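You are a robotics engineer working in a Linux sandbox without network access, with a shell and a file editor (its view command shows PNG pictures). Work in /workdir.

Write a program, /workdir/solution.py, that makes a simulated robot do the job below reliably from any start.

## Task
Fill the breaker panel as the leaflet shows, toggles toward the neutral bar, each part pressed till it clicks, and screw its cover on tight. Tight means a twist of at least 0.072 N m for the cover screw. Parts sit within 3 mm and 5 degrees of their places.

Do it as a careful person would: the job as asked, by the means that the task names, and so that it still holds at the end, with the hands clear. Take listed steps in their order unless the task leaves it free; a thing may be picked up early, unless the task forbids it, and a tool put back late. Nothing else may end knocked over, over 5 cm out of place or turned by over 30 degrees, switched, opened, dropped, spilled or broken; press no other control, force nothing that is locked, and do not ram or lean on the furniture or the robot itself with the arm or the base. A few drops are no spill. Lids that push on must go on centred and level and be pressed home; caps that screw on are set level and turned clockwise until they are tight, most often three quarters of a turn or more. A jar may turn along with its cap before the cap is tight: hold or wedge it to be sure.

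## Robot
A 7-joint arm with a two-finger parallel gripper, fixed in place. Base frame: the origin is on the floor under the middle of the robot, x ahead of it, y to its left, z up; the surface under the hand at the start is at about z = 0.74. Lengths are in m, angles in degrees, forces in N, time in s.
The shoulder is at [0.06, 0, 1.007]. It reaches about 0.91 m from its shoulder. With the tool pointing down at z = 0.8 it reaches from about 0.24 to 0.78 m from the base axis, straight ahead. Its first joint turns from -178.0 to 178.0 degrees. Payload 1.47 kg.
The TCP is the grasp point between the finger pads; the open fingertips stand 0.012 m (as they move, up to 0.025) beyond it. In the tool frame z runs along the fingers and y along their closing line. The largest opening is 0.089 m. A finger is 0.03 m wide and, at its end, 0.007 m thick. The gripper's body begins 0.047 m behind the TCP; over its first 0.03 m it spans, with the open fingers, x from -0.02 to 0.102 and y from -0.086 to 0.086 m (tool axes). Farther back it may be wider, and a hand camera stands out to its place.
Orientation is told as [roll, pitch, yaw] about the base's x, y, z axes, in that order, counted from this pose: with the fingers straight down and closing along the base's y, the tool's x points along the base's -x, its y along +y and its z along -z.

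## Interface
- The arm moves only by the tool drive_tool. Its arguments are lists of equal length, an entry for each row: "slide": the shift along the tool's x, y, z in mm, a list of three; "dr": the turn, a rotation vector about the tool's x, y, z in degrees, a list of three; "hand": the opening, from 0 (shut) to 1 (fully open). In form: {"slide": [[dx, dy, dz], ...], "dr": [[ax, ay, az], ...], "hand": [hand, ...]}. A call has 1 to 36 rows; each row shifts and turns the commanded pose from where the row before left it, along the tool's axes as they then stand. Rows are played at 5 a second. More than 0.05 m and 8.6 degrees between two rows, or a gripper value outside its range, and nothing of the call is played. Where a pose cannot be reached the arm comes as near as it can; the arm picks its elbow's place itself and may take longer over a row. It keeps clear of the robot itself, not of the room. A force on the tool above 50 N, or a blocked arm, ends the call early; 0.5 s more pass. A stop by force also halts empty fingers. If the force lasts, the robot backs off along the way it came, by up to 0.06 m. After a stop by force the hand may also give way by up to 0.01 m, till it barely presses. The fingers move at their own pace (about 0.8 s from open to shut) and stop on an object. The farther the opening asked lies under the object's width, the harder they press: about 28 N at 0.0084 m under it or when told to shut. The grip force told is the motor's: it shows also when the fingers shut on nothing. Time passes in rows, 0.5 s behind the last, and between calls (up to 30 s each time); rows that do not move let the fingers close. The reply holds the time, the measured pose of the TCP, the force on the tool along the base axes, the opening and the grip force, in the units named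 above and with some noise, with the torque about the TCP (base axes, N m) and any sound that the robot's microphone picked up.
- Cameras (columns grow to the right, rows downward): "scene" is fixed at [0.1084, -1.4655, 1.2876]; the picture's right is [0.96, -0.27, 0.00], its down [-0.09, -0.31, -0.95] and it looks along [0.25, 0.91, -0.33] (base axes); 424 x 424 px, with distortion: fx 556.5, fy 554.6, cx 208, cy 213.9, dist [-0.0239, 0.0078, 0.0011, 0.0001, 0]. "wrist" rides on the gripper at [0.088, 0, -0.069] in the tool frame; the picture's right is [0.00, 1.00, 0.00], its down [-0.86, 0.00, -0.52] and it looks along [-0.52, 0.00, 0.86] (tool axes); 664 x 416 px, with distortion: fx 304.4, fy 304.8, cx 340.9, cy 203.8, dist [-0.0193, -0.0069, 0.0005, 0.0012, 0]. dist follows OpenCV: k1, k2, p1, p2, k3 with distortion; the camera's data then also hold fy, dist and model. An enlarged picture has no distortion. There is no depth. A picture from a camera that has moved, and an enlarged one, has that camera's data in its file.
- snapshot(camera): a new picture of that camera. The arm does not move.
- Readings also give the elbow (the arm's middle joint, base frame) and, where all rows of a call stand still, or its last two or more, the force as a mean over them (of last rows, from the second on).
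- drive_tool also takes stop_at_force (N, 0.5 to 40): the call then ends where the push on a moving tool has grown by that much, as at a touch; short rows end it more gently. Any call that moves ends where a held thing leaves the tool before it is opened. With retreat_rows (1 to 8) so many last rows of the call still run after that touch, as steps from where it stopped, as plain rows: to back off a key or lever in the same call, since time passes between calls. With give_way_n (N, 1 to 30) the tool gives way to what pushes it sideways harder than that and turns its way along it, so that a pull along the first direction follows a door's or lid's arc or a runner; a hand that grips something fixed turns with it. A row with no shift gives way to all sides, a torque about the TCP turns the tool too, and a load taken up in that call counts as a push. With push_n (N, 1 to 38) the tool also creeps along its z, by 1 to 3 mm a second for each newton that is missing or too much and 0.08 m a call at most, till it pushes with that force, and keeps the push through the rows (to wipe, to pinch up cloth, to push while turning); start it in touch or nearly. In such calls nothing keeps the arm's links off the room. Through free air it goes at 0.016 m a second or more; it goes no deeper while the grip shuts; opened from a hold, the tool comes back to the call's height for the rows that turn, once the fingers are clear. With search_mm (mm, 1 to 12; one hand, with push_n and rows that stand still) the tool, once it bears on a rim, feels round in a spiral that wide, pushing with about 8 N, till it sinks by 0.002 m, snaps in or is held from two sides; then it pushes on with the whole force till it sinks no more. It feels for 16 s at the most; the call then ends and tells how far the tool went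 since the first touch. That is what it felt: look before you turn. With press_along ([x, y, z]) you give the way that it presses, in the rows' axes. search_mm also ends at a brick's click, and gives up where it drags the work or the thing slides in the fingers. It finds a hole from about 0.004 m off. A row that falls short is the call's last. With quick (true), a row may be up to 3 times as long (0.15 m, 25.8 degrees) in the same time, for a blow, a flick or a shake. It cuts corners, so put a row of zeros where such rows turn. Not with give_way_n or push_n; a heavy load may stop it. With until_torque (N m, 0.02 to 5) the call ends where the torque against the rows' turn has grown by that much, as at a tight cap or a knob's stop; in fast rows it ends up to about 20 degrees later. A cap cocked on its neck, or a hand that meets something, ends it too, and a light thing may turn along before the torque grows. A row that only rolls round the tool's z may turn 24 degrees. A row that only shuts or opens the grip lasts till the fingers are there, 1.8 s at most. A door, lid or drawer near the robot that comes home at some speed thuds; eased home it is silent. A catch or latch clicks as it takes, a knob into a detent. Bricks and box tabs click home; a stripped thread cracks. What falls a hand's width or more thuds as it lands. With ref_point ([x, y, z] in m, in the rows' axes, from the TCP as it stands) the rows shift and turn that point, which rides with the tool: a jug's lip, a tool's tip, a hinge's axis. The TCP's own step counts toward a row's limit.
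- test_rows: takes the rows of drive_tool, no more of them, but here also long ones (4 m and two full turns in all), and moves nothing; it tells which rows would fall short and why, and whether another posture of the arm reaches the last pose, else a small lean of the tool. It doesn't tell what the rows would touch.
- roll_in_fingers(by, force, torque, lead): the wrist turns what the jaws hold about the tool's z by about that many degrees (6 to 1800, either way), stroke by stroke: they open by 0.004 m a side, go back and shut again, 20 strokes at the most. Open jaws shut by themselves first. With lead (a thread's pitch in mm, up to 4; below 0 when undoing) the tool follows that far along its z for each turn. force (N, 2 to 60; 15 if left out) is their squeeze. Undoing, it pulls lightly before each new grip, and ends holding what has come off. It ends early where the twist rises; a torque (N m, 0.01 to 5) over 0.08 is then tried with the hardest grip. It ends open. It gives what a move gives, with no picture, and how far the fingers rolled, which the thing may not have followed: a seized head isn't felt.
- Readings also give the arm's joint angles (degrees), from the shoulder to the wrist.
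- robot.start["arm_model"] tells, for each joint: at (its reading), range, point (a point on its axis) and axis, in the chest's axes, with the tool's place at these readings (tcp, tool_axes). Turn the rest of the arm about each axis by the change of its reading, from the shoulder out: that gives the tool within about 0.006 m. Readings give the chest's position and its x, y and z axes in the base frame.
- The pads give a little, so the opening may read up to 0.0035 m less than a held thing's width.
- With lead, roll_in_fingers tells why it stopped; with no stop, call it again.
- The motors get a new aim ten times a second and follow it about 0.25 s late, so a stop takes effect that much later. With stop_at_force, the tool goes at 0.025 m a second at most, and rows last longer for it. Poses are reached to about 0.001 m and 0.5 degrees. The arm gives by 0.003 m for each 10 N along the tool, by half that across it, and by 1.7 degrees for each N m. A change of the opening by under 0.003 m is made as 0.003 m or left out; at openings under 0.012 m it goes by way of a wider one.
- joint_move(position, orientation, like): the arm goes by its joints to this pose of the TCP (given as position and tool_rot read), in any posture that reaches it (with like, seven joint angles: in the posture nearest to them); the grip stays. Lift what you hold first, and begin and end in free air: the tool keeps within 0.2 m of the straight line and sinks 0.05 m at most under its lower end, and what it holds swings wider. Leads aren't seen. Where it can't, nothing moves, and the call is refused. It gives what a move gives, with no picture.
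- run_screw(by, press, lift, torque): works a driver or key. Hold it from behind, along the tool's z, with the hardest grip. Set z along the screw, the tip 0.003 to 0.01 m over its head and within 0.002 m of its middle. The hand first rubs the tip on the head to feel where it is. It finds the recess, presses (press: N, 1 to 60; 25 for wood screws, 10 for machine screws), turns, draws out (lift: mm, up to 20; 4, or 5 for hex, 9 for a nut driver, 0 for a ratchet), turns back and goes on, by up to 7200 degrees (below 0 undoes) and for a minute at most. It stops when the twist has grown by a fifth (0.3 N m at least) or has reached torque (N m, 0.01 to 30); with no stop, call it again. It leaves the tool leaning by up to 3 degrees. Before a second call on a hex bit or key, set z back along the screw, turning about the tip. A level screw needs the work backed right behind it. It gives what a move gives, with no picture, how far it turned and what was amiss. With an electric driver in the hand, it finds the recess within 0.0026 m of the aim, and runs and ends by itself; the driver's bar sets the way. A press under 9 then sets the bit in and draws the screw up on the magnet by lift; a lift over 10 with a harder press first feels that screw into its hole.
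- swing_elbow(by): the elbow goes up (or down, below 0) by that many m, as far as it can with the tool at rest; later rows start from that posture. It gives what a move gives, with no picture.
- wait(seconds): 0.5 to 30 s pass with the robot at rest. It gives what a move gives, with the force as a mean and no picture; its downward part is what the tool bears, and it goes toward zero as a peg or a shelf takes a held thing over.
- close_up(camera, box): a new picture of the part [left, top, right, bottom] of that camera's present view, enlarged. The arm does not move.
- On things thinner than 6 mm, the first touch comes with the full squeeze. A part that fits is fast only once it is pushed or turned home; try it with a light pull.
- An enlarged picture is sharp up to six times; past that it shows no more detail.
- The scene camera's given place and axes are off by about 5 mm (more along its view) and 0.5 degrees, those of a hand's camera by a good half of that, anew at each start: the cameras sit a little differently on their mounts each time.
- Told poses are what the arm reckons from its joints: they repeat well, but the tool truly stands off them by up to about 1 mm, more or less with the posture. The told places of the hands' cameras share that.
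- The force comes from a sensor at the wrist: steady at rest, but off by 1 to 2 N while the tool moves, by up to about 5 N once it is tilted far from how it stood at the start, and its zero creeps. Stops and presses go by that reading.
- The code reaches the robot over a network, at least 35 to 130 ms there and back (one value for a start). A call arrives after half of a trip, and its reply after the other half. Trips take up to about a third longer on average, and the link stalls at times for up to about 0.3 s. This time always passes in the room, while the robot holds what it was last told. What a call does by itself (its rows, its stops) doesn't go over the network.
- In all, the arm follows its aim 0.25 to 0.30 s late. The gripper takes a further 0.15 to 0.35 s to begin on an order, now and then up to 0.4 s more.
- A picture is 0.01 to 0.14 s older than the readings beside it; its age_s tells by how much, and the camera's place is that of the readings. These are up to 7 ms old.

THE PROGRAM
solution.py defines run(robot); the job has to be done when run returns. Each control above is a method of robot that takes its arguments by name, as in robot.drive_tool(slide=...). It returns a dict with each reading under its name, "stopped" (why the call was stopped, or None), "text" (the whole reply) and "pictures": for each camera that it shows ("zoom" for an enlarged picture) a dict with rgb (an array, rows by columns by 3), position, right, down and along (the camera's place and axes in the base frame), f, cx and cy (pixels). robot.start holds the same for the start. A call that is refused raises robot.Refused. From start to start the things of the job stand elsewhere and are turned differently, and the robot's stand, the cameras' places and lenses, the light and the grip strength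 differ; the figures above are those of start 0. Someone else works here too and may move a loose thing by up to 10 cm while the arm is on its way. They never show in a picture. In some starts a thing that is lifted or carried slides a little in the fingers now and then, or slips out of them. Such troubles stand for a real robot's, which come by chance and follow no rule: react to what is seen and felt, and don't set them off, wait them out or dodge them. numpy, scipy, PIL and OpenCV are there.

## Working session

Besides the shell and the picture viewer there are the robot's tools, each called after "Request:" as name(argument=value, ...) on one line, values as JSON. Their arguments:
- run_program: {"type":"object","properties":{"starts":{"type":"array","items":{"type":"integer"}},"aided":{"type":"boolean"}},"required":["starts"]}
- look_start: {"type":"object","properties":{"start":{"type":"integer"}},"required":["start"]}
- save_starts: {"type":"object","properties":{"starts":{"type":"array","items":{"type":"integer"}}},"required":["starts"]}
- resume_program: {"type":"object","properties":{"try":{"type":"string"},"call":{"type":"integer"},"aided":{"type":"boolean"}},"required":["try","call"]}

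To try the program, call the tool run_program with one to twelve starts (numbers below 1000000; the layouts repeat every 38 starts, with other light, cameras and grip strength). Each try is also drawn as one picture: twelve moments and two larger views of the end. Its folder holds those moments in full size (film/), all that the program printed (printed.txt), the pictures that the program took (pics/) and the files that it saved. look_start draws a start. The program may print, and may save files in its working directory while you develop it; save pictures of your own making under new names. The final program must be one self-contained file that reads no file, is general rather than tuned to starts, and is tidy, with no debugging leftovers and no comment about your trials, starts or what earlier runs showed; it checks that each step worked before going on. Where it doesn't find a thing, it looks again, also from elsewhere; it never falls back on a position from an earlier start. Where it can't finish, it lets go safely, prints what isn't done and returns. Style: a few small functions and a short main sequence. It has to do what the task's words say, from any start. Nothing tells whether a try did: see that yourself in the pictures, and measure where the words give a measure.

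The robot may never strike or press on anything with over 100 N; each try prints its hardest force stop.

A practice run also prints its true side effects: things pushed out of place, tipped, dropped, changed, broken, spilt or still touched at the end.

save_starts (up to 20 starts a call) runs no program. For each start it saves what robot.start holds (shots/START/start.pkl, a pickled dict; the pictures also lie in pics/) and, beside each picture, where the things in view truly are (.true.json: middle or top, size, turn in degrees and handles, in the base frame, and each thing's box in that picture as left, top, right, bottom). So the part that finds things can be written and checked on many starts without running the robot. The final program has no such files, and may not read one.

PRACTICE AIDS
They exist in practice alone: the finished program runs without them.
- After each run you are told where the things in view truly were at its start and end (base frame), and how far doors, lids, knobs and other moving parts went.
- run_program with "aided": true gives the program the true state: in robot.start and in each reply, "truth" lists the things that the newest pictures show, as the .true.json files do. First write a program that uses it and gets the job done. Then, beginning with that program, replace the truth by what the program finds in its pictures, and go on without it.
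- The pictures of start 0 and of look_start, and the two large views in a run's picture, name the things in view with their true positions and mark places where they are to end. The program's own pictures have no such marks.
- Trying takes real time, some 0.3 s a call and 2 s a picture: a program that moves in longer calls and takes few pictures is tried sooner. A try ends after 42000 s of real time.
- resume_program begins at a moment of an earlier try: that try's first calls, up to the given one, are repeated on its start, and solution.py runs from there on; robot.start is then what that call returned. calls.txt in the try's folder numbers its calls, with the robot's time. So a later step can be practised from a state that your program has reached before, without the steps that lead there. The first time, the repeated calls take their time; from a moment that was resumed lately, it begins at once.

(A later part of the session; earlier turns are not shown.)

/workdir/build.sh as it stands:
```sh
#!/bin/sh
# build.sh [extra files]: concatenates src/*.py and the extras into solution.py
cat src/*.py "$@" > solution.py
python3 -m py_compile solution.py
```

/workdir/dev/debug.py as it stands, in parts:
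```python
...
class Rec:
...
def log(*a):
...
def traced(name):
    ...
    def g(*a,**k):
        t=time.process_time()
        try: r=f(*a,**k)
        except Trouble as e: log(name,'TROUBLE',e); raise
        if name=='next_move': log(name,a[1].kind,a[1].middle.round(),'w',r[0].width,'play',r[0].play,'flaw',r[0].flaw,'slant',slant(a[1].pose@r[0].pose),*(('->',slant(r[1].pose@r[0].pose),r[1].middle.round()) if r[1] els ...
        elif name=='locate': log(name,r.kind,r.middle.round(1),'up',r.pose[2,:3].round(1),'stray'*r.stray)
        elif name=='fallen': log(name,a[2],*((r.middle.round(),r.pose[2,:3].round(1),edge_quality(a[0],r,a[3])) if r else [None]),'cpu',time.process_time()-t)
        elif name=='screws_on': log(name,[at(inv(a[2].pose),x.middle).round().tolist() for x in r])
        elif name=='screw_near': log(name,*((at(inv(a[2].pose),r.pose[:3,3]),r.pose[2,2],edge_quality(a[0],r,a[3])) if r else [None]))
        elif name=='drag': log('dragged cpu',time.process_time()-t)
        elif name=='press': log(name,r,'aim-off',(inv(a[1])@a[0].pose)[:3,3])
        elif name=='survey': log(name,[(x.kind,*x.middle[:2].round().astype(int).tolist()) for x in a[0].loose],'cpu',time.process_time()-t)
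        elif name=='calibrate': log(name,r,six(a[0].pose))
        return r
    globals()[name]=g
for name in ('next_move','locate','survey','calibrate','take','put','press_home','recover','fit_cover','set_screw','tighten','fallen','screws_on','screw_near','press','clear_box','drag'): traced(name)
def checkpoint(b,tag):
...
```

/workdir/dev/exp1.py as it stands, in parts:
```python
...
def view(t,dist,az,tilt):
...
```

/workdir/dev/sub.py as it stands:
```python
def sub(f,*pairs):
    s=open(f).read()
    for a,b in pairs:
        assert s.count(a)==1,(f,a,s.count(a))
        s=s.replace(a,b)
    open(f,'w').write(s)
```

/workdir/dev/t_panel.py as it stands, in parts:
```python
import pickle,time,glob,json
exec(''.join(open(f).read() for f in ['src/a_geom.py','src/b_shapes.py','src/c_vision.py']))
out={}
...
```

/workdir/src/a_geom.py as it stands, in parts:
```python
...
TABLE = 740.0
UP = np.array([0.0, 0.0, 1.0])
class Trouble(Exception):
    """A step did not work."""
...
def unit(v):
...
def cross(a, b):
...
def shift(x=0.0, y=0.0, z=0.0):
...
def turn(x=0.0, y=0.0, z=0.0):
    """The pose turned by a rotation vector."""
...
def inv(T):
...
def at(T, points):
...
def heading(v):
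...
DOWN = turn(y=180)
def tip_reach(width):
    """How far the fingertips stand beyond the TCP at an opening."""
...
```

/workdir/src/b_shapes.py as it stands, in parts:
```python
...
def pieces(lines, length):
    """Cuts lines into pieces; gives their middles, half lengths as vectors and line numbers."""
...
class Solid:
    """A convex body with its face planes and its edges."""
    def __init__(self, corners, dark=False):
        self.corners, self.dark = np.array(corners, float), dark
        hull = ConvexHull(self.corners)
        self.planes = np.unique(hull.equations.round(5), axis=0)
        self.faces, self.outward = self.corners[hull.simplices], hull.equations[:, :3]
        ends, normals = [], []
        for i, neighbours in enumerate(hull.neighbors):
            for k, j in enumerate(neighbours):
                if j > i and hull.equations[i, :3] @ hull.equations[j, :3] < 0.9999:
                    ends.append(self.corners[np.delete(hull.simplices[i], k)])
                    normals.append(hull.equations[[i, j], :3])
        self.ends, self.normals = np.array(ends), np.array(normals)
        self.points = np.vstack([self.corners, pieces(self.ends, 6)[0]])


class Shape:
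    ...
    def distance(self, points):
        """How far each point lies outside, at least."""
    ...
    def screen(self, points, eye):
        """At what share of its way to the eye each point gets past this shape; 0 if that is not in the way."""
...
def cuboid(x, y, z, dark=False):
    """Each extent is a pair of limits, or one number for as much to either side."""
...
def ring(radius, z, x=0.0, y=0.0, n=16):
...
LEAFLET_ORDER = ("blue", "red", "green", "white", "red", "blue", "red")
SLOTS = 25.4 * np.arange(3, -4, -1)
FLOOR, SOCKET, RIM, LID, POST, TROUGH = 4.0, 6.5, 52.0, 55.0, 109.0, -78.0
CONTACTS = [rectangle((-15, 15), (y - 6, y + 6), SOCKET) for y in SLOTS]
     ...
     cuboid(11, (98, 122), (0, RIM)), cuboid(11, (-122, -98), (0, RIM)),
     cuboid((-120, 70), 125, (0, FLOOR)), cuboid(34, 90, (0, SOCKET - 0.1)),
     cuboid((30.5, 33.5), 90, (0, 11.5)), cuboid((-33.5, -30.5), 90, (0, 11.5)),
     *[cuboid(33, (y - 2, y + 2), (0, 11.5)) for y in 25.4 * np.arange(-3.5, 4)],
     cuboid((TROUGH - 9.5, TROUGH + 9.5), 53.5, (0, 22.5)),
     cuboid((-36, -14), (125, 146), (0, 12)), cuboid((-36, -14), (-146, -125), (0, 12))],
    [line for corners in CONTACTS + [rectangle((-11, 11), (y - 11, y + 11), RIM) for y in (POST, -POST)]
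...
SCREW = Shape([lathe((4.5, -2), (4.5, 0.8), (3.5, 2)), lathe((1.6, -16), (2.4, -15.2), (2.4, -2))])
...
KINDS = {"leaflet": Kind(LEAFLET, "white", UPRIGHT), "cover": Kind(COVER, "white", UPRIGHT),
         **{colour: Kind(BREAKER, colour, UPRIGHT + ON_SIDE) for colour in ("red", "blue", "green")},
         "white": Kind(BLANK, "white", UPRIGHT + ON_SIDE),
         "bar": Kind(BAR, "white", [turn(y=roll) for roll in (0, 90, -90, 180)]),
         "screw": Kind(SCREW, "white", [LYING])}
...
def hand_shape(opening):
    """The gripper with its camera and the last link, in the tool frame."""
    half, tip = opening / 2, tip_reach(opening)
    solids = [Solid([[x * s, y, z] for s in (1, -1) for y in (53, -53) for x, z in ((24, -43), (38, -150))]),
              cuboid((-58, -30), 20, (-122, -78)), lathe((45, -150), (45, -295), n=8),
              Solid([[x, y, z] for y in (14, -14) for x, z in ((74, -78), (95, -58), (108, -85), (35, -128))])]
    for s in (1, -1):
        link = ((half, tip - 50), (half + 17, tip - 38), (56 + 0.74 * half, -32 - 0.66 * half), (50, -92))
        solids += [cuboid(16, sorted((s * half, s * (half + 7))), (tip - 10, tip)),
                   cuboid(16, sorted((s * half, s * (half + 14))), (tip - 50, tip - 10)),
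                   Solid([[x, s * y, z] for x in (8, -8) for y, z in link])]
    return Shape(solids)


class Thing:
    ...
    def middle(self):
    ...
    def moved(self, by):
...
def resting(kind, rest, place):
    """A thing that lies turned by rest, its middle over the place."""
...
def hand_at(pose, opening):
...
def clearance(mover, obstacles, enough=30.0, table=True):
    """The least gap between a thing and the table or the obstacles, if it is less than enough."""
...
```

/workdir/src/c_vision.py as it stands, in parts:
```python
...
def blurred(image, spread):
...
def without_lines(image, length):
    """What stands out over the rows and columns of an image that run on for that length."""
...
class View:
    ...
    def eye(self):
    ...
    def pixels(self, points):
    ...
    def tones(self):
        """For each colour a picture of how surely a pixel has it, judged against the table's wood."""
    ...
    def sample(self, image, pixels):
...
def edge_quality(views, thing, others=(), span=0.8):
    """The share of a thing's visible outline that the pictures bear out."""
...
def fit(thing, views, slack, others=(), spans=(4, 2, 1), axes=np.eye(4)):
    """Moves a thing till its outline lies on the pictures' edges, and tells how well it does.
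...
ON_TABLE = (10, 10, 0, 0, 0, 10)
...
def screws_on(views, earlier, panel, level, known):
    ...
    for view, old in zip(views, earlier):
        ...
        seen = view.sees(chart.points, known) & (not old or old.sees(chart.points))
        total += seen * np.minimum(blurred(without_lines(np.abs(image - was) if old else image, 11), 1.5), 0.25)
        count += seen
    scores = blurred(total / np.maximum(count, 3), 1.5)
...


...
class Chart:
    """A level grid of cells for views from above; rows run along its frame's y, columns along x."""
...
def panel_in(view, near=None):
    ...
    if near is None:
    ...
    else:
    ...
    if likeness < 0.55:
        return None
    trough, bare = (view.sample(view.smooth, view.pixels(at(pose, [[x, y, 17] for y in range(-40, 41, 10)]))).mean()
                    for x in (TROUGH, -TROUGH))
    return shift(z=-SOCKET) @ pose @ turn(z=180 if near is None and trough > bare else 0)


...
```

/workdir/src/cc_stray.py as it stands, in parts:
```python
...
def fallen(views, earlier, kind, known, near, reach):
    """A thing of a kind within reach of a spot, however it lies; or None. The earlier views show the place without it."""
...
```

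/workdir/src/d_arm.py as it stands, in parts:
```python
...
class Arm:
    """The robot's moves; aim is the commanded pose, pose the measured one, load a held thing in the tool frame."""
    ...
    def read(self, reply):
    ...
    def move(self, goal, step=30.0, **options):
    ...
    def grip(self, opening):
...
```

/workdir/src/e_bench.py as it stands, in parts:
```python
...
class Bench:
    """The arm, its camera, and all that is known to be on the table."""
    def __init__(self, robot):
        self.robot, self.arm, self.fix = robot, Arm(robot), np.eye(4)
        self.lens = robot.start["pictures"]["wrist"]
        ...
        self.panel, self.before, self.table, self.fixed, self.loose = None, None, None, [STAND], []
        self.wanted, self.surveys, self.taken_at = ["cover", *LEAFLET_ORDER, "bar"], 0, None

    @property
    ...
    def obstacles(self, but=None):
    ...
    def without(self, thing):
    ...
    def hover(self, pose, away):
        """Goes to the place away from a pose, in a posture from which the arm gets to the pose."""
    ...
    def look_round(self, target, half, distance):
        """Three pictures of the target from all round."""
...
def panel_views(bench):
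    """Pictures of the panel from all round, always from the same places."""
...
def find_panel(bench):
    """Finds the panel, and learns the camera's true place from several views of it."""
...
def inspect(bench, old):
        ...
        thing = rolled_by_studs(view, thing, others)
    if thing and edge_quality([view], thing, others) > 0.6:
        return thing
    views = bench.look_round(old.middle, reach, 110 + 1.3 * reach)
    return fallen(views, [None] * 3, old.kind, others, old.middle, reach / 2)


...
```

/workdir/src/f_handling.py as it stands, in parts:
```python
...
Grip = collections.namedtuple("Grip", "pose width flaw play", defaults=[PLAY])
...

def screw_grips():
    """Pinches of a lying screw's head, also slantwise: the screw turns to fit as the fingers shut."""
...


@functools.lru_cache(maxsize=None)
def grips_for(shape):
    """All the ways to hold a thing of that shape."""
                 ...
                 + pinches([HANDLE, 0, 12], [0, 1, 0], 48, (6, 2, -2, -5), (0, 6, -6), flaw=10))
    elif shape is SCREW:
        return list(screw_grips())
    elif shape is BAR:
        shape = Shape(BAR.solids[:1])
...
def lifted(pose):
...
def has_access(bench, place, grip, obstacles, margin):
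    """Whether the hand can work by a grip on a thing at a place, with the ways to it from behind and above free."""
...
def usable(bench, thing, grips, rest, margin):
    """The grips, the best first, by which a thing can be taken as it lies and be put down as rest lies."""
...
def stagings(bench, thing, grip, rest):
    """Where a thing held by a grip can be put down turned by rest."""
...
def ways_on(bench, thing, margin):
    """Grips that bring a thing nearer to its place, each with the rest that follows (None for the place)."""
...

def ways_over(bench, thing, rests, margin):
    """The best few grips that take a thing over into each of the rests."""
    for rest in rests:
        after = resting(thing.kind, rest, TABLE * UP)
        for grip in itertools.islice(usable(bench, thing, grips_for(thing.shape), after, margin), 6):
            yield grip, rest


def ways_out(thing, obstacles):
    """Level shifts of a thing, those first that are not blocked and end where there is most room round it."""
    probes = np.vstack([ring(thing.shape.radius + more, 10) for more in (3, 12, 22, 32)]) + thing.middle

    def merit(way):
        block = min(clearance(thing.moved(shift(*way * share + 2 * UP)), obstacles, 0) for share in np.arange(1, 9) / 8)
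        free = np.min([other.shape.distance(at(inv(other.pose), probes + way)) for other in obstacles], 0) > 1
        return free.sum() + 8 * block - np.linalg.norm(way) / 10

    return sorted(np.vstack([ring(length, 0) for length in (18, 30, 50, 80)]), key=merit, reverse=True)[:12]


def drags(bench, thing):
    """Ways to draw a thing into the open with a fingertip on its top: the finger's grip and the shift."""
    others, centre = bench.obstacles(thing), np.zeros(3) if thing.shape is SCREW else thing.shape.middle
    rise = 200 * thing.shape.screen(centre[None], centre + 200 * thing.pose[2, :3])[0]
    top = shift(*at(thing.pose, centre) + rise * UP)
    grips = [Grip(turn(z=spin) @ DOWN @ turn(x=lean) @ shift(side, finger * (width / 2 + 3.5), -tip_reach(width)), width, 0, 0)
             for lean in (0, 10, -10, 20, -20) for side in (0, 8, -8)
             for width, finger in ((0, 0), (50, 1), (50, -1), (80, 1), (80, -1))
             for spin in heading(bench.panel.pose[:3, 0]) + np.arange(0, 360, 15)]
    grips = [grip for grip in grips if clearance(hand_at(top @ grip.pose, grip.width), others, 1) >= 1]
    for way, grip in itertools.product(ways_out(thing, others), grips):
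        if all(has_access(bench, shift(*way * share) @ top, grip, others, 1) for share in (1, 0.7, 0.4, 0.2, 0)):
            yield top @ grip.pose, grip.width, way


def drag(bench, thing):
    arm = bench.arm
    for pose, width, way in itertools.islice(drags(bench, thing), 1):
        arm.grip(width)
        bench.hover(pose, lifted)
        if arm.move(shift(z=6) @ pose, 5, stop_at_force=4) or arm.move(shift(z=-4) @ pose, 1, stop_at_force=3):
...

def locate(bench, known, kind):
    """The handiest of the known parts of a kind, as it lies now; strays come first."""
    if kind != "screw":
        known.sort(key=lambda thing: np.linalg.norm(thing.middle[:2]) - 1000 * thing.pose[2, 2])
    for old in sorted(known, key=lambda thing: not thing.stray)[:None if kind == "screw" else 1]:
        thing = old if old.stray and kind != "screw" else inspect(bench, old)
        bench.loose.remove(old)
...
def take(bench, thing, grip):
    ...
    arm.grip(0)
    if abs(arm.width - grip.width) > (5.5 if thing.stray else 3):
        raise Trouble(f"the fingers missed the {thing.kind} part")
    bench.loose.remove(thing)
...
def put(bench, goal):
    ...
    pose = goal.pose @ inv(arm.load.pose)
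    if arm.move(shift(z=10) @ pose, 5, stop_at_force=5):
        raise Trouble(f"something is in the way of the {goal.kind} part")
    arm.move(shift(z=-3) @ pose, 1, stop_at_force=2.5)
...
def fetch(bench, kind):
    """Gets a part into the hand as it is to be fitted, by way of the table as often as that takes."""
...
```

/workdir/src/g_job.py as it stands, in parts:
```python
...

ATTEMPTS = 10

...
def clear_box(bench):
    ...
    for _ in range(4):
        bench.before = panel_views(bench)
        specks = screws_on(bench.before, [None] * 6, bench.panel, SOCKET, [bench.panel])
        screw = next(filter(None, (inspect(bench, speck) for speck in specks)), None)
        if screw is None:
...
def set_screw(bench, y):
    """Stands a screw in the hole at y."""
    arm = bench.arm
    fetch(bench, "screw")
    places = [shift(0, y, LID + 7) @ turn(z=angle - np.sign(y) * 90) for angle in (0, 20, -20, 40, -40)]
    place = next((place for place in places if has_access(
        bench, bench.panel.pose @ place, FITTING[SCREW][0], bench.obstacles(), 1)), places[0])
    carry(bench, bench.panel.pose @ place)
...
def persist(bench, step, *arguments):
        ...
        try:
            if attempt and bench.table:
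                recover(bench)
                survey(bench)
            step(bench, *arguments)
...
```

View /tmp/a.png

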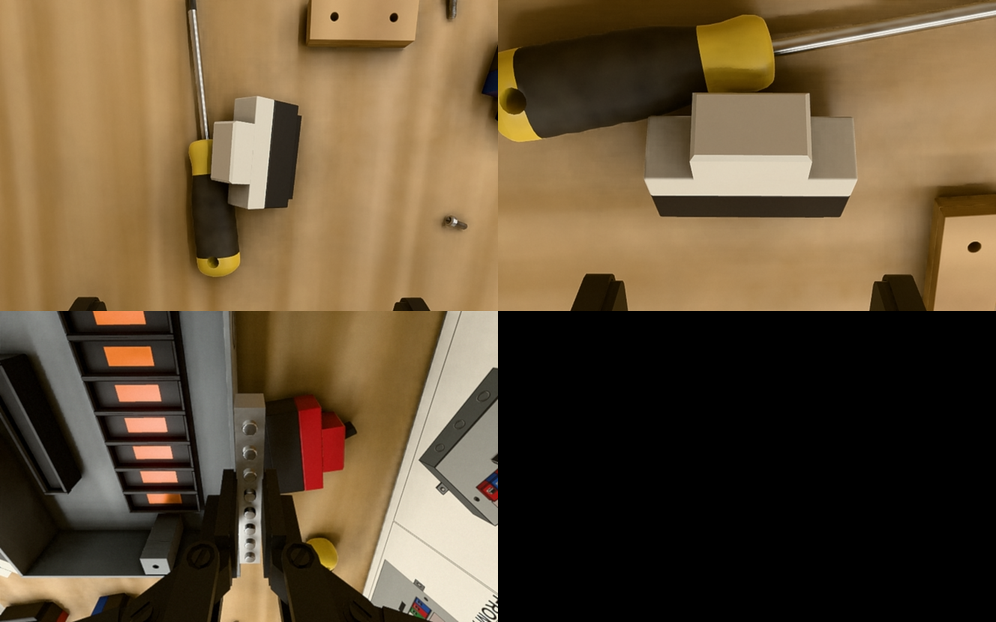

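```bash
cd /workdir; python3 - <<'E'
import sys; sys.path.insert(0,'dev')
from sub import sub
sub('src/c_vision.py',
('''    trough, bare = (view.sample(view.smooth, view.pixels(at(pose, [[x, y, 17] for y in range(-40, 41, 10)]))).mean()
                    for x in (TROUGH, -TROUGH))
    return shift(z=-SOCKET) @ pose @ turn(z=180 if near is None and trough > bare else 0)
''','''    strip = Chart(shift(z=RIM), (-114, -76), (-115, 115), 4).points
    return min((shift(z=-SOCKET) @ pose @ turn(z=angle) for angle in ((0, 180) if near is None else (0,))),
               key=lambda way: view.sample(view.tones["wood"], view.pixels(at(way, strip))).mean())
'''))
sub('src/e_bench.py',
('''    if thing and edge_quality([view], thing, others) > 0.6:
        return thing
    views = bench.look_round(old.middle, reach, 110 + 1.3 * reach)
    return fallen(views, [None] * 3, old.kind, others, old.middle, reach / 2)
''','''    if thing and not bench.wary and edge_quality([view], thing, others) > 0.6:
        return thing
    views = bench.look_round(old.middle, reach, 110 + 1.3 * reach)
    quality = fit(thing, views, ON_TABLE, others, (2, 1)) if thing else 0
    stray = quality < 0.75 and fallen(views, [None] * 3, old.kind, others, old.middle, reach / 2)
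    if stray and edge_quality(views, stray, others) > quality + 0.1:
        return stray
    return thing if quality > 0.5 else None
'''),
('''        self.wanted, self.surveys, self.taken_at = ["cover", *LEAFLET_ORDER, "bar"], 0, None
''','''        self.wanted, self.surveys, self.taken_at, self.wary = ["cover", *LEAFLET_ORDER, "bar"], 0, None, False
'''))
sub('src/g_job.py',('''        try:
            if attempt and bench.table:
''','''        bench.wary = attempt > 0
        try:
            if attempt and bench.table:
'''))
E
cat > dev/m9.py <<'E'
def run(robot):
    global R; R=robot=Rec(robot)
    b=Bench(robot); find_panel(b); arm=b.arm; P=b.panel.pose; arm.grip(0); T=tip_reach(0); out=[]
    def pose(x,y,z,spin): return P@shift(x,y,z+T)@turn(z=spin)@DOWN
    def where(): return at(inv(P),at(arm.pose,[0,0,T])).round(1)
    def probe(tag,x,y,z,spin,ways):
        b.hover(pose(x,y,60,spin),lifted); arm.move(pose(x,y,60,spin),10)
        if arm.move(pose(x,y,z,spin),4,stop_at_force=3): out.append(f'{tag} EARLY {where()}')
        else:
            for w in ways:
                s=arm.move(pose(x+w[0],y+w[1],z+w[2],spin),0.6,stop_at_force=2.5); k=int(np.argmax(np.abs(w)))
                out.append(f'{tag} {"xyz"[k]}{where()[k]}{"" if s else "?"}'); arm.move(pose(x,y,z,spin),3)
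        arm.move(pose(x,y,70,spin),10)
    D=(0,0,-10)
    probe('floor',-55,90,9,0,[D,(0,30,0),]); probe('crosswall',0,12.7,17,90,[D]); probe('endwall',40,0,17,90,[D]); probe('endwall',30,0,17,0,[D])
    probe('socket(w along x)',0,0,9,0,[D,(20,0,0),(-20,0,0),(0,8,0),(0,-8,0)])
    probe('far(w)',45,40,22,0,[(12,0,0)]); probe('far(thick)',45,40,22,90,[(12,0,0)]); probe('near(w)',-95,85,22,0,[(-12,0,0)])
    probe('outer(thin)',47,0,7,90,[(-10,0,0),D]); probe('outer(thin)',-48,0,7,90,[(12,0,0),(-14,0,0)]); probe('outerend(thin)',32,102,7,0,[(0,-10,0),(-10,0,0)])
    probe('trough',-78,0,28,0,[D]); probe('troughend(thin)',-78,68,7,0,[(0,-12,0)]); probe('behind(thick)',-102.5,0,8,90,[(5,0,0),(-5,0,0)])
    print(' | '.join(out))
E
./build.sh dev/debug.py dev/m9.py; cat dev/t_panel.py | head -20
```

```text
import pickle,time,glob,json
exec(''.join(open(f).read() for f in ['src/a_geom.py','src/b_shapes.py','src/c_vision.py']))
out={}
for s in range(20):
    st=pickle.load(open(f'shots/{s}/start.pkl','rb')); p=dict(st['pictures']['wrist'] if 'pictures' in st else st['wrist'])
    K=np.array([[p['f'],0,p['cx']],[0,p['fy'],p['cy']],[0,0,1]]); p['rgb']=cv2.undistort(p['rgb'],K,p['dist'])
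    T=shift(*np.multiply(st['position'],1000)); T[:3,:3]=Rotation.from_euler('xyz',st['tool_rot'],degrees=True).as_matrix()@DOWN[:3,:3]
    v=View(p,np.eye(4),hand_at(T,89)); t=time.time(); r=panel_in(v)
    if r is None: print(s,None); continue
    th=Thing('panel',PANEL,r[0]); q=fit(th,[v],(10,10,3,0,0,5),spans=(5,3,2)); out[s]=th.pose
    print(s,th.pose[:3,3].round(),round(heading(th.pose[:3,0]),1),round(r[1],2),np.round(r[2]),round(q,2),round(time.time()-t,1),(inv(T)@v.told)[:3,3].round(1),rotvec(inv(T)@v.told).round(1),p['f'],T[:3,3])
pickle.dump(out,open('dev/panels.pkl','wb'))
rel={}
for s in out:
    for c in ('scene','wrist'):
        for t in json.load(open(f'shots/{s}/pics/000_{c}.true.json'))['things']:
            k=t['name'] if 'amp' not in t['name'] and 'blank' not in t['name'] else 'brk'
            rel.setdefault(k,[]).append(np.r_[at(inv(out[s]),np.multiply(t['centre'],1000))[:2],t['foot_top_z'][0],(t['yaw']-heading(out[s][:3,0]))])
for k,v in rel.items(): print(k,len(v),np.min(v,0).round(3),np.max(v,0).round(3))
```

Request:
run_program(starts=[49,45])

```text
start 49: the program crashed; ended at 88 s after 39 calls; force stops 0; side effects: none; picture: runs/040_start49/film.png
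truly, at the start (base frame, m): panel cover middle [0.458, 0.433, 0.75], turned 109.0 degrees; fifteen amp breaker middle [0.432, -0.271, 0.752], turned 16.0 degrees; twenty amp breaker middle [0.57, -0.486, 0.752], turned 151.0 degrees; thirty amp breaker middle [0.449, -0.497, 0.752], turned 148.0 degrees; blank filler middle [0.362, -0.118, 0.752], turned 47.0 degrees; twenty amp breaker middle [0.319, -0.287, 0.752], turned 103.0 degrees; fifteen amp breaker middle [0.366, 0.129, 0.752], turned -116.0 degrees; twenty amp breaker middle [0.658, 0.005, 0.752], turned -170.0 degrees; neutral bar middle [0.632, 0.23, 0.746], turned -139.0 degrees; cover screw middle [0.297, -0.016, 0.743], turned 175.0 degrees; cover screw middle [0.594, -0.315, 0.743], turned 4.0 degrees
truly, at the end (base frame, m): panel cover middle [0.458, 0.433, 0.75], turned 109.0 degrees; fifteen amp breaker middle [0.432, -0.271, 0.752], turned 16.0 degrees; twenty amp breaker middle [0.57, -0.486, 0.752], turned 151.0 degrees; thirty amp breaker middle [0.449, -0.497, 0.752], turned 148.0 degrees; blank filler middle [0.362, -0.118, 0.752], turned 47.0 degrees; twenty amp breaker middle [0.319, -0.287, 0.752], turned 103.0 degrees; fifteen amp breaker middle [0.366, 0.129, 0.752], turned -116.0 degrees; twenty amp breaker middle [0.658, 0.005, 0.752], turned -170.0 degrees; neutral bar middle [0.632, 0.23, 0.746], turned -139.0 degrees; cover screw middle [0.297, -0.016, 0.743], turned 175.0 degrees; cover screw middle [0.594, -0.315, 0.743], turned 4.0 degrees; cross screwdriver middle [0.674, -0.215, 0.755], turned -97.0 degrees; breaker panel leaflet middle [0.842, -0.075, 0.873], turned -86.0 degrees
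Traceback (most recent call last):
  File "solution.py", line 1867, in run
    probe('floor',-55,90,9,0,[D,(0,30,0),]); probe('crosswall',0,12.7,17,90,[D]); probe('endwall',40,0,17,90,[D]); probe('endwall',30,0,17,0,[D])
                                                                                                                   ~~~~~^^^^^^^^^^^^^^^^^^^^^^^^^
  File "solution.py", line 1859, in probe
    b.hover(pose(x,y,60,spin),lifted); arm.move(pose(x,y,60,spin),10)
    ~~~~~~~^^^^^^^^^^^^^^^^^^^^^^^^^^
  File "solution.py", line 1118, in hover
    raise Trouble("the place is out of reach")
<run_path>.Trouble: the place is out of reach

start 45: the program crashed; ended at 75 s after 37 calls; force stops 0; side effects: none; picture: runs/040_start45/film.png
truly, at the start (base frame, m): panel cover middle [0.135, 0.647, 0.75], turned 169.0 degrees; fifteen amp breaker middle [0.824, 0.152, 0.752], turned -114.0 degrees; twenty amp breaker middle [0.243, 0.31, 0.752], turned -161.0 degrees; thirty amp breaker middle [0.467, 0.209, 0.752], turned -151.0 degrees; blank filler middle [0.707, 0.003, 0.752], turned 59.0 degrees; twenty amp breaker middle [0.536, 0.14, 0.752], turned 137.0 degrees; fifteen amp breaker middle [0.505, 0.017, 0.752], turned 15.0 degrees; twenty amp breaker middle [0.412, 0.105, 0.752], turned 114.0 degrees; neutral bar middle [0.424, 0.602, 0.746], turned -22.0 degrees; cover screw middle [0.674, 0.097, 0.743], turned -124.0 degrees; cover screw middle [0.526, 0.301, 0.743], turned -28.0 degrees
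truly, at the end (base frame, m): panel cover middle [0.135, 0.647, 0.75], turned 169.0 degrees; fifteen amp breaker middle [0.824, 0.152, 0.752], turned -114.0 degrees; twenty amp breaker middle [0.243, 0.31, 0.752], turned -161.0 degrees; thirty amp breaker middle [0.467, 0.209, 0.752], turned -151.0 degrees; blank filler middle [0.707, 0.003, 0.752], turned 59.0 degrees; twenty amp breaker middle [0.536, 0.14, 0.752], turned 137.0 degrees; fifteen amp breaker middle [0.505, 0.017, 0.752], turned 15.0 degrees; twenty amp breaker middle [0.412, 0.105, 0.752], turned 114.0 degrees; neutral bar middle [0.424, 0.602, 0.746], turned -22.0 degrees; cover screw middle [0.674, 0.097, 0.743], turned -124.0 degrees; breaker panel leaflet middle [0.649, 0.591, 0.873], turned -43.0 degrees; cross screwdriver middle [0.666, 0.322, 0.755], turned -51.0 degrees
Traceback (most recent call last):
  File "solution.py", line 1867, in run
    probe('floor',-55,90,9,0,[D,(0,30,0),]); probe('crosswall',0,12.7,17,90,[D]); probe('endwall',40,0,17,90,[D]); probe('endwall',30,0,17,0,[D])
                                                                                                                   ~~~~~^^^^^^^^^^^^^^^^^^^^^^^^^
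  File "solution.py", line 1859, in probe
    b.hover(pose(x,y,60,spin),lifted); arm.move(pose(x,y,60,spin),10)
    ~~~~~~~^^^^^^^^^^^^^^^^^^^^^^^^^^
  File "solution.py", line 1118, in hover
    raise Trouble("the place is out of reach")
<run_path>.Trouble: the place is out of reach
```

Request:
run_program(starts=[48])

```text
start 48: the program crashed; ended at 79 s after 37 calls; force stops 0; side effects: none; picture: runs/041_start48/film.png
truly, at the start (base frame, m): panel cover middle [0.517, 0.369, 0.75], turned -96.0 degrees; fifteen amp breaker middle [0.289, 0.042, 0.752], turned 108.0 degrees; twenty amp breaker middle [0.455, -0.187, 0.752], turned 57.0 degrees; thirty amp breaker middle [0.385, -0.448, 0.752], turned 100.0 degrees; blank filler middle [0.374, -0.296, 0.752], turned -58.0 degrees; twenty amp breaker middle [0.265, -0.262, 0.752], turned -70.0 degrees; fifteen amp breaker middle [0.478, -0.291, 0.752], turned -13.0 degrees; twenty amp breaker middle [0.271, -0.102, 0.752], turned 157.0 degrees; neutral bar middle [0.616, 0.162, 0.746], turned 55.0 degrees; cover screw middle [0.59, -0.361, 0.743], turned 151.0 degrees; cover screw middle [0.346, -0.383, 0.743], turned 73.0 degrees; cross screwdriver middle [0.617, -0.219, 0.755], turned -88.0 degrees; breaker panel leaflet middle [0.781, -0.032, 0.873], turned -95.0 degrees
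truly, at the end (base frame, m): panel cover middle [0.517, 0.369, 0.75], turned -96.0 degrees; fifteen amp breaker middle [0.289, 0.042, 0.752], turned 108.0 degrees; twenty amp breaker middle [0.455, -0.187, 0.752], turned 57.0 degrees; thirty amp breaker middle [0.385, -0.448, 0.752], turned 100.0 degrees; blank filler middle [0.374, -0.296, 0.752], turned -58.0 degrees; twenty amp breaker middle [0.265, -0.262, 0.752], turned -70.0 degrees; fifteen amp breaker middle [0.478, -0.291, 0.752], turned -13.0 degrees; twenty amp breaker middle [0.271, -0.102, 0.752], turned 157.0 degrees; neutral bar middle [0.616, 0.162, 0.746], turned 55.0 degrees; cover screw middle [0.59, -0.361, 0.743], turned 151.0 degrees; cover screw middle [0.346, -0.383, 0.743], turned 73.0 degrees; breaker panel leaflet middle [0.781, -0.032, 0.873], turned -95.0 degrees; cross screwdriver middle [0.617, -0.219, 0.755], turned -88.0 degrees
Traceback (most recent call last):
  File "solution.py", line 1867, in run
    probe('floor',-55,90,9,0,[D,(0,30,0),]); probe('crosswall',0,12.7,17,90,[D]); probe('endwall',40,0,17,90,[D]); probe('endwall',30,0,17,0,[D])
                                                                                                                   ~~~~~^^^^^^^^^^^^^^^^^^^^^^^^^
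  File "solution.py", line 1859, in probe
    b.hover(pose(x,y,60,spin),lifted); arm.move(pose(x,y,60,spin),10)
    ~~~~~~~^^^^^^^^^^^^^^^^^^^^^^^^^^
  File "solution.py", line 1118, in hover
    raise Trouble("the place is out of reach")
<run_path>.Trouble: the place is out of reach
```

```bash
cd /workdir; sed -i 's/turn(z=spin)@DOWN/turn(z=180-spin)@DOWN/' dev/m9.py; ./build.sh dev/debug.py dev/m9.py
```

```text
(no output)
```

Request:
run_program(starts=[48])

```text
start 48: the program ran to its end; ended at 249 s after 115 calls; force stops 0; side effects: none; picture: runs/042_start48/film.png
truly, at the start (base frame, m): panel cover middle [0.517, 0.369, 0.75], turned -96.0 degrees; fifteen amp breaker middle [0.289, 0.042, 0.752], turned 108.0 degrees; twenty amp breaker middle [0.455, -0.187, 0.752], turned 57.0 degrees; thirty amp breaker middle [0.385, -0.448, 0.752], turned 100.0 degrees; blank filler middle [0.374, -0.296, 0.752], turned -58.0 degrees; twenty amp breaker middle [0.265, -0.262, 0.752], turned -70.0 degrees; fifteen amp breaker middle [0.478, -0.291, 0.752], turned -13.0 degrees; twenty amp breaker middle [0.271, -0.102, 0.752], turned 157.0 degrees; neutral bar middle [0.616, 0.162, 0.746], turned 55.0 degrees; cover screw middle [0.59, -0.361, 0.743], turned 151.0 degrees; cover screw middle [0.346, -0.383, 0.743], turned 73.0 degrees; cross screwdriver middle [0.617, -0.219, 0.755], turned -88.0 degrees; breaker panel leaflet middle [0.781, -0.032, 0.873], turned -95.0 degrees
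truly, at the end (base frame, m): panel cover middle [0.517, 0.369, 0.75], turned -96.0 degrees; fifteen amp breaker middle [0.289, 0.042, 0.752], turned 108.0 degrees; twenty amp breaker middle [0.455, -0.187, 0.752], turned 57.0 degrees; thirty amp breaker middle [0.385, -0.448, 0.752], turned 100.0 degrees; blank filler middle [0.374, -0.296, 0.752], turned -58.0 degrees; twenty amp breaker middle [0.265, -0.262, 0.752], turned -70.0 degrees; fifteen amp breaker middle [0.478, -0.291, 0.752], turned -13.0 degrees; twenty amp breaker middle [0.271, -0.102, 0.752], turned 157.0 degrees; neutral bar middle [0.616, 0.162, 0.746], turned 55.0 degrees; cover screw middle [0.59, -0.361, 0.743], turned 151.0 degrees; cover screw middle [0.346, -0.383, 0.743], turned 73.0 degrees; cross screwdriver middle [0.617, -0.219, 0.755], turned -88.0 degrees; breaker panel leaflet middle [0.781, -0.032, 0.873], turned -95.0 degrees
floor z4.7 | floor y105.2 | crosswall z13.0 | endwall z7.1? | endwall z12.9 | socket(w along x) z6.7 | socket(w along x) x15.2 | socket(w along x) x-15.2 | socket(w along x) y3.5 | socket(w along x) y-4.0 | far(w) x51.7 | far(thick) x53.8 | near(w) x-102.0 | outer(thin) x39.1 | outer(thin) z5.2 | outer(thin) x-39.0 | outer(thin) x-55.4 | outerend(thin) y95.2 | outerend(thin) x26.8 | trough z25.7 | troughend(thin) y65.9 | behind(thick) EARLY [-102.3    0.5   10.7]
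```

```bash
cd /workdir
python3 - <<'E'
import sys,re; sys.path.insert(0,'dev')
from sub import sub
sub('src/b_shapes.py',
("self.points = np.vstack([self.corners, pieces(self.ends, 6)[0]])","self.points = np.vstack([self.corners, pieces(self.ends, 6 if np.ptp(self.corners, axis=0).max() > 31 else 2.5)[0]])"),
("FLOOR, SOCKET, RIM, LID, POST, TROUGH = 4.0,","FLOOR, SOCKET, RIM, LID, POST, TROUGH = 4.7,"),
('''cuboid(34, 90, (0, SOCKET - 0.1)),
     cuboid((30.5, 33.5), 90, (0, 11.5)), cuboid((-33.5, -30.5), 90, (0, 11.5)),
     *[cuboid(33, (y - 2, y + 2), (0, 11.5)) for y in 25.4 * np.arange(-3.5, 4)],
     cuboid((TROUGH - 9.5, TROUGH + 9.5), 53.5, (0, 22.5)),
''','''cuboid(32, 88.5, (0, SOCKET - 0.1)),
     cuboid((30.2, 32), 88.5, (0, 12.8)), cuboid((-32, -30.2), 88.5, (0, 12.8)),
     *[cuboid(32, np.clip((y - 2, y + 2), -88.5, 88.5), (0, 12.8)) for y in 25.4 * np.arange(-3.5, 4)],
     cuboid((TROUGH - 9.5, TROUGH + 9.5), 53, (0, 25.4)),
'''),
('''        link = ((half, tip - 50), (half + 17, tip - 38), (56 + 0.74 * half, -32 - 0.66 * half), (50, -92))
        solids += [cuboid(16, sorted((s * half, s * (half + 7))), (tip - 10, tip)),
                   cuboid(16, sorted((s * half, s * (half + 14))), (tip - 50, tip - 10)),
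                   Solid([[x, s * y, z] for x in (8, -8) for y, z in link])]
''','''        knuckle = (half, tip - 53), (half + 32, tip - 53)
        links = (*knuckle, (half + 13, tip - 39)), (*knuckle, (56 + 0.74 * half, -33 - 0.66 * half), (50, -92))
        solids += [cuboid(15, sorted((s * half, s * (half + 7))), (tip - 10, tip)),
                   cuboid(15, sorted((s * half, s * (half + 13))), (tip - 50, tip - 10)),
                   *[Solid([[x, s * y, z] for x in (8, -8) for y, z in link]) for link in links]]
'''))
s=open('src/f_handling.py').read()
a=s.index('def screw_grips'); b=s.index('@functools.lru_cache(maxsize=None)\ndef grips_for')
s=s[:a]+'''def scoops(bench, screw, margin):
    """Grips of a lying screw with the fingertips just off what it lies on; it turns to fit as they shut."""
    ends, reach = at(screw.pose, [[0, 0, 0], [0, 0, -15]]), tip_reach(9)
    tilts = [(pitch, 0) for pitch in range(-32, 33, 8)] + list(itertools.product((0, 16, -16), (12, -12)))
    for spin, (pitch, lean) in itertools.product(square_spins(bench), tilts):
        axes = shift(*ends[0]) @ turn(z=spin) @ DOWN @ turn(y=pitch) @ turn(x=lean)
        spread, askew = at(inv(axes) @ screw.pose, SCREW.corners)[:, 1], abs(axes[:3, 1] @ screw.pose[:3, 2])
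        opening = round(np.ptp(spread) + 5)
        for side, rise in itertools.product(np.arange(-13.5, 14, 1.5), (0, 2, 5)):
            pose = axes @ shift(side, (spread.max() + spread.min()) / 2, -reach)
            pose = pose @ shift(z=(screw.lowest + rise - hand_at(pose, opening).lowest) / pose[2, 2])
            x, _, z = at(inv(pose), ends).T
            head, tip = np.minimum(15 - np.abs(x), reach - z)
            hold = min(head, tip + 2 if askew > 0.75 else 4, 4)
            if hold >= 1.5:
                flaw = 6 * (4 - hold) + 8 * askew + abs(lean) / 3 + abs(side) / 10 + bench.rng.uniform(0, 3)
                yield Grip(inv(screw.pose) @ shift(z=margin + 0.1) @ pose, 9, flaw, opening - 9)


def square_spins(bench):
    """Headings all round, among them those that are square to the panel."""
    return heading(bench.panel.pose[:3, 0]) + np.arange(0, 360, 15)


'''+s[b:]
a=s.index('def ways_over'); b=s.index('def locate')
s=s[:a]+'''def ways_over(bench, thing, rests, margin):
    """The best few grips that take a thing over into each of the rests."""
    grips = list(scoops(bench, thing, margin)) if thing.shape is SCREW else grips_for(thing.shape)
    for rest in rests:
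        after = resting(thing.kind, rest, TABLE * UP)
        for grip in itertools.islice(usable(bench, thing, grips, after, margin), 6):
            yield grip, rest


def ways_out(thing, obstacles):
    """The best level shifts of a thing with their merits: not blocked, and ending with much room round it."""
    probes = np.vstack([ring(thing.shape.radius + more, z) for more, z in ((3, 1), (9, 1), (12, 10), (22, 10), (32, 10))])

    def merit(way):
        block = min(clearance(thing.moved(shift(*way * share + 2 * UP)), obstacles, 0) for share in np.arange(1, 9) / 8)
        room = np.min([other.shape.distance(at(inv(other.pose), probes + thing.middle + way)) for other in obstacles], 0)
        return np.sum(room > 1) + 8 * block - np.linalg.norm(way) / 10

    ways = np.vstack([ring(length, 0) for length in (18, 30, 50, 80)])
    return sorted(zip(map(merit, ways), ways), key=lambda pair: -pair[0])[:12]


def sweeps(bench, thing):
    """Ways to move a thing with a fingertip behind it or on its top: merit, grip, shift and number of strokes."""
    centre = np.zeros(3) if thing.shape is SCREW else thing.shape.middle
    top = at(thing.pose, centre) + 200 * thing.shape.screen(centre[None], centre + 200 * thing.pose[2, :3])[0] * UP
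    corners = at(thing.pose, thing.shape.corners) - thing.middle
    for (merit, way), spin, finger in itertools.product(ways_out(thing, bench.obstacles(thing)), square_spins(bench), (0, 1, -1)):
        axes, ahead, width = turn(z=spin) @ DOWN, unit(way), 50 * abs(finger)
        tool = axes @ shift(0, finger * (width / 2 + 3.5), -tip_reach(width))
        half, along = np.array([15, 3.5 if finger else 7]), np.abs(ahead @ axes[:3, :2]) + 1e-6
        behind = [*thing.middle[:2], thing.lowest + 1.6] + ahead * ((corners @ ahead).min() - half @ along - 2)
        for side in (0, 4, -4):
            pose = shift(*behind + side * cross(UP, ahead)) @ tool
            yield merit + 10 + half[::-1] @ along - abs(side), Grip(pose, width, 0, 0), way, 1
        for back in range(-12, 13, 3):
            pose = shift(*top - back * np.sign(ahead @ axes[:3, 0]) * axes[:3, 0]) @ tool
            yield merit + min((half + [back, 0]) / along) / 2, Grip(pose, width, 0, 0), way, 3


def sweep(bench, thing):
    """Moves a thing that can't be gripped toward the open."""
    arm, others = bench.arm, bench.obstacles(thing)
    for _, grip, way, strokes in sorted(sweeps(bench, thing), key=lambda option: bench.rng.uniform(0, 5) - option[0]):
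        if all(has_access(bench, shift(*way * share), grip, others, 1.2) for share in (0, 1, 0.7, 0.4, 0.2)):
            arm.grip(grip.width)
            bench.hover(grip.pose, lifted)
            for _ in range(strokes):
                if not arm.move(shift(z=6) @ grip.pose, 5, stop_at_force=4):
                    arm.move(shift(z=-4) @ grip.pose, 1, stop_at_force=3)
                    arm.move(shift(*way - (strokes > 1) * UP) @ arm.aim, 3, stop_at_force=15)
                arm.move(shift(z=8) @ arm.aim)
            arm.move(lifted(arm.aim), 10)
            return


def next_move(bench, thing):
    """The grip to take a thing by, and where to put it down if it can't go to its place yet."""
    aside, margins = sorted(KINDS[thing.kind].rests, key=lambda rest: -rest[2, :3] @ thing.pose[2, :3]), (5, 1.2)
    if thing.shape is SCREW:
        aside, margins = [shift(*-thing.pose[:3, 3]) @ thing.pose], (2.4, 1.4)
    for grip, rest in itertools.chain(ways_on(bench, thing, 5), ways_on(bench, thing, 1.5),
                                      *[ways_over(bench, thing, aside, margin) for margin in margins]):
        if rest is None:
            return grip, None
        for goal in itertools.islice(stagings(bench, thing, grip, rest), 24):
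            with bench.without(thing):
                if thing.shape is SCREW or any(ways_on(bench, goal, 5)):
                    return grip, goal
    sweep(bench, thing)
    raise Trouble(f"the {thing.kind} part could not be gripped where it lay")


'''+s[b:]
open('src/f_handling.py','w').write(s)
sub('src/f_handling.py',
('''    elif shape is SCREW:
        return list(screw_grips())
''',''),
('''    """The handiest of the known parts of a kind, as it lies now; strays come first."""
    if kind != "screw":
        known.sort(key=lambda thing: np.linalg.norm(thing.middle[:2]) - 1000 * thing.pose[2, 2])
    for old in sorted(known, key=lambda thing: not thing.stray)[:None if kind == "screw" else 1]:
''','''    """The handiest of the known parts of a kind, as it lies now."""
    if kind == "screw":
        known.sort(key=lambda thing: thing.stray)
    else:
        known = sorted(known, key=lambda t: np.linalg.norm(t.middle[:2]) - 1000 * t.pose[2, 2] - 3000 * t.stray)[:1]
    for old in known:
'''),
('''    if abs(arm.width - grip.width) > (5.5 if thing.stray else 3):
''','''    scooped = thing.shape is SCREW and grip.flaw > 0
    if not (3.5 < arm.width < 19 if scooped else abs(arm.width - grip.width) < (5.5 if thing.stray else 3)):
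'''),
('''    if arm.move(shift(z=10) @ pose, 5, stop_at_force=5):
''','''    if arm.move(shift(z=18 if goal.shape is SCREW else 10) @ pose, 5, stop_at_force=5):
'''))
sub('src/e_bench.py',("self.robot, self.arm, self.fix = robot, Arm(robot), np.eye(4)","self.robot, self.arm, self.fix, self.rng = robot, Arm(robot), np.eye(4), np.random.default_rng(0)"))
sub('src/c_vision.py',
('''        total += seen * np.minimum(blurred(without_lines(np.abs(image - was) if old else image, 11), 1.5), 0.25)
''','''        if old:
            image = np.abs(image - np.clip(image, ndimage.minimum_filter(was, 3), ndimage.maximum_filter(was, 3)))
        total += seen * np.minimum(blurred(without_lines(image, 11), 1.5), 0.25)
'''))
sub('src/g_job.py',("ATTEMPTS = 10","ATTEMPTS = 14"),
('''            bench.before = panel_views(bench)
            return
''','''            return
'''),
('''    arm = bench.arm
    fetch(bench, "screw")
''','''    arm = bench.arm
    if not bench.wary:
        bench.before = panel_views(bench)
    fetch(bench, "screw")
'''))
sub('dev/debug.py',("elif name=='drag': log('dragged cpu'","elif name=='sweep': log('swept cpu'"),("'clear_box','drag')","'clear_box','sweep')"))
E
./build.sh; cat dev/t_sp.py | head -30; cat dev/lib.py | head -20
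```

```text
exec(open('/workdir/dev/lib.py').read())
import types
def bench_for(s,things):
    st=pickle.load(open(f'/workdir/shots/{s}/start.pkl','rb')); b=Bench(types.SimpleNamespace(start=st)); b.fixed=things; b.panel=things[1]; return b
if __name__=='__main__':
  for s in map(int,sys.argv[1].split(',')):
    V=views_of(f'033_start{s}','panel_views')
    for v in V: v.fix=V[-1].fix
    kinds=[l.split()[3] for l in open(f'runs/033_start{s}/log.txt') if ' DROP ' in l]; found=[]
    for k,kind in enumerate(kinds,1):
        vs=V[6*k:6*k+6]
        if len(vs)<6: break
        known=[t for t in thaw(vs[0].d['things']) if t.kind not in('screw',)]; b=bench_for(s,known); b.table=thaw(vs[0].d['table'])[0]
        t=fallen(vs,V[:6],kind,known+found[:0],at(known[1].pose,PANEL.middle),100+KINDS[kind].shape.radius)
        if not t: print(s,kind,None); continue
        b.loose=[t]; t0=time.time()
        try: g,goal=next_move(b,t); print(s,kind,t.pose[2,:3].round(1),'w',g.width,g.play,'flaw',round(g.flaw),'slant',round(slant(t.pose@g.pose)),goal and (round(slant(goal.pose@g.pose)),goal.pose[2,:3].round().tolist()),round(time.time()-t0,1),flush=True)
        except Trouble as e: print(s,kind,e,round(time.time()-t0,1))
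import pickle,time,glob,json,sys,os
exec(''.join(open(f).read() for f in sorted(glob.glob('/workdir/src/*.py'))))
def mk(d,fix,w=89):
    T=d['told']; return View(dict(position=T[:3,3]/1000,down=T[:3,1],along=T[:3,2],f=d['f'],cx=d['centre'][0],cy=d['centre'][1],rgb=d['rgb']),fix,hand_at(d['hand'],d.get('w',w)))
def draw(v,things,scale=1):
    im=cv2.resize(v.rgb.astype(np.uint8)[:,:,::-1],None,fx=scale,fy=scale,interpolation=cv2.INTER_CUBIC)
    for t in things:
        m,h=edge_pieces(v,t,[])
        for a,b in zip(v.pixels(at(t.pose,m-h)),v.pixels(at(t.pose,m+h))):
            cv2.line(im,tuple((((a+.5)*scale-.5)*16).round().astype(int)),tuple((((b+.5)*scale-.5)*16).round().astype(int)),(0,255,0) if t.kind!='other' else (255,0,255),1,cv2.LINE_AA,4)
    return im
def sheet(ims,n,out='/tmp/a.png',s=1):
    ims=[cv2.resize(i,None,fx=s,fy=s,interpolation=cv2.INTER_AREA) for i in ims]
    h=max(i.shape[0] for i in ims);w=max(i.shape[1] for i in ims)
    M=np.zeros((h*((len(ims)+n-1)//n),w*n,3),np.uint8)
    for k,i in enumerate(ims): M[k//n*h:k//n*h+i.shape[0],k%n*w:k%n*w+i.shape[1]]=i
    cv2.imwrite(out,M)
def survey(s):
    f=sorted(glob.glob(f'/workdir/runs/*_start{s}/survey.pkl'))[-1]; d=pickle.load(open(f,'rb'))
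    fix=np.eye(4); cal=[mk(x,fix) for x in d['cal']]; sv=[mk(x,fix,0) for x in d['survey']]
```

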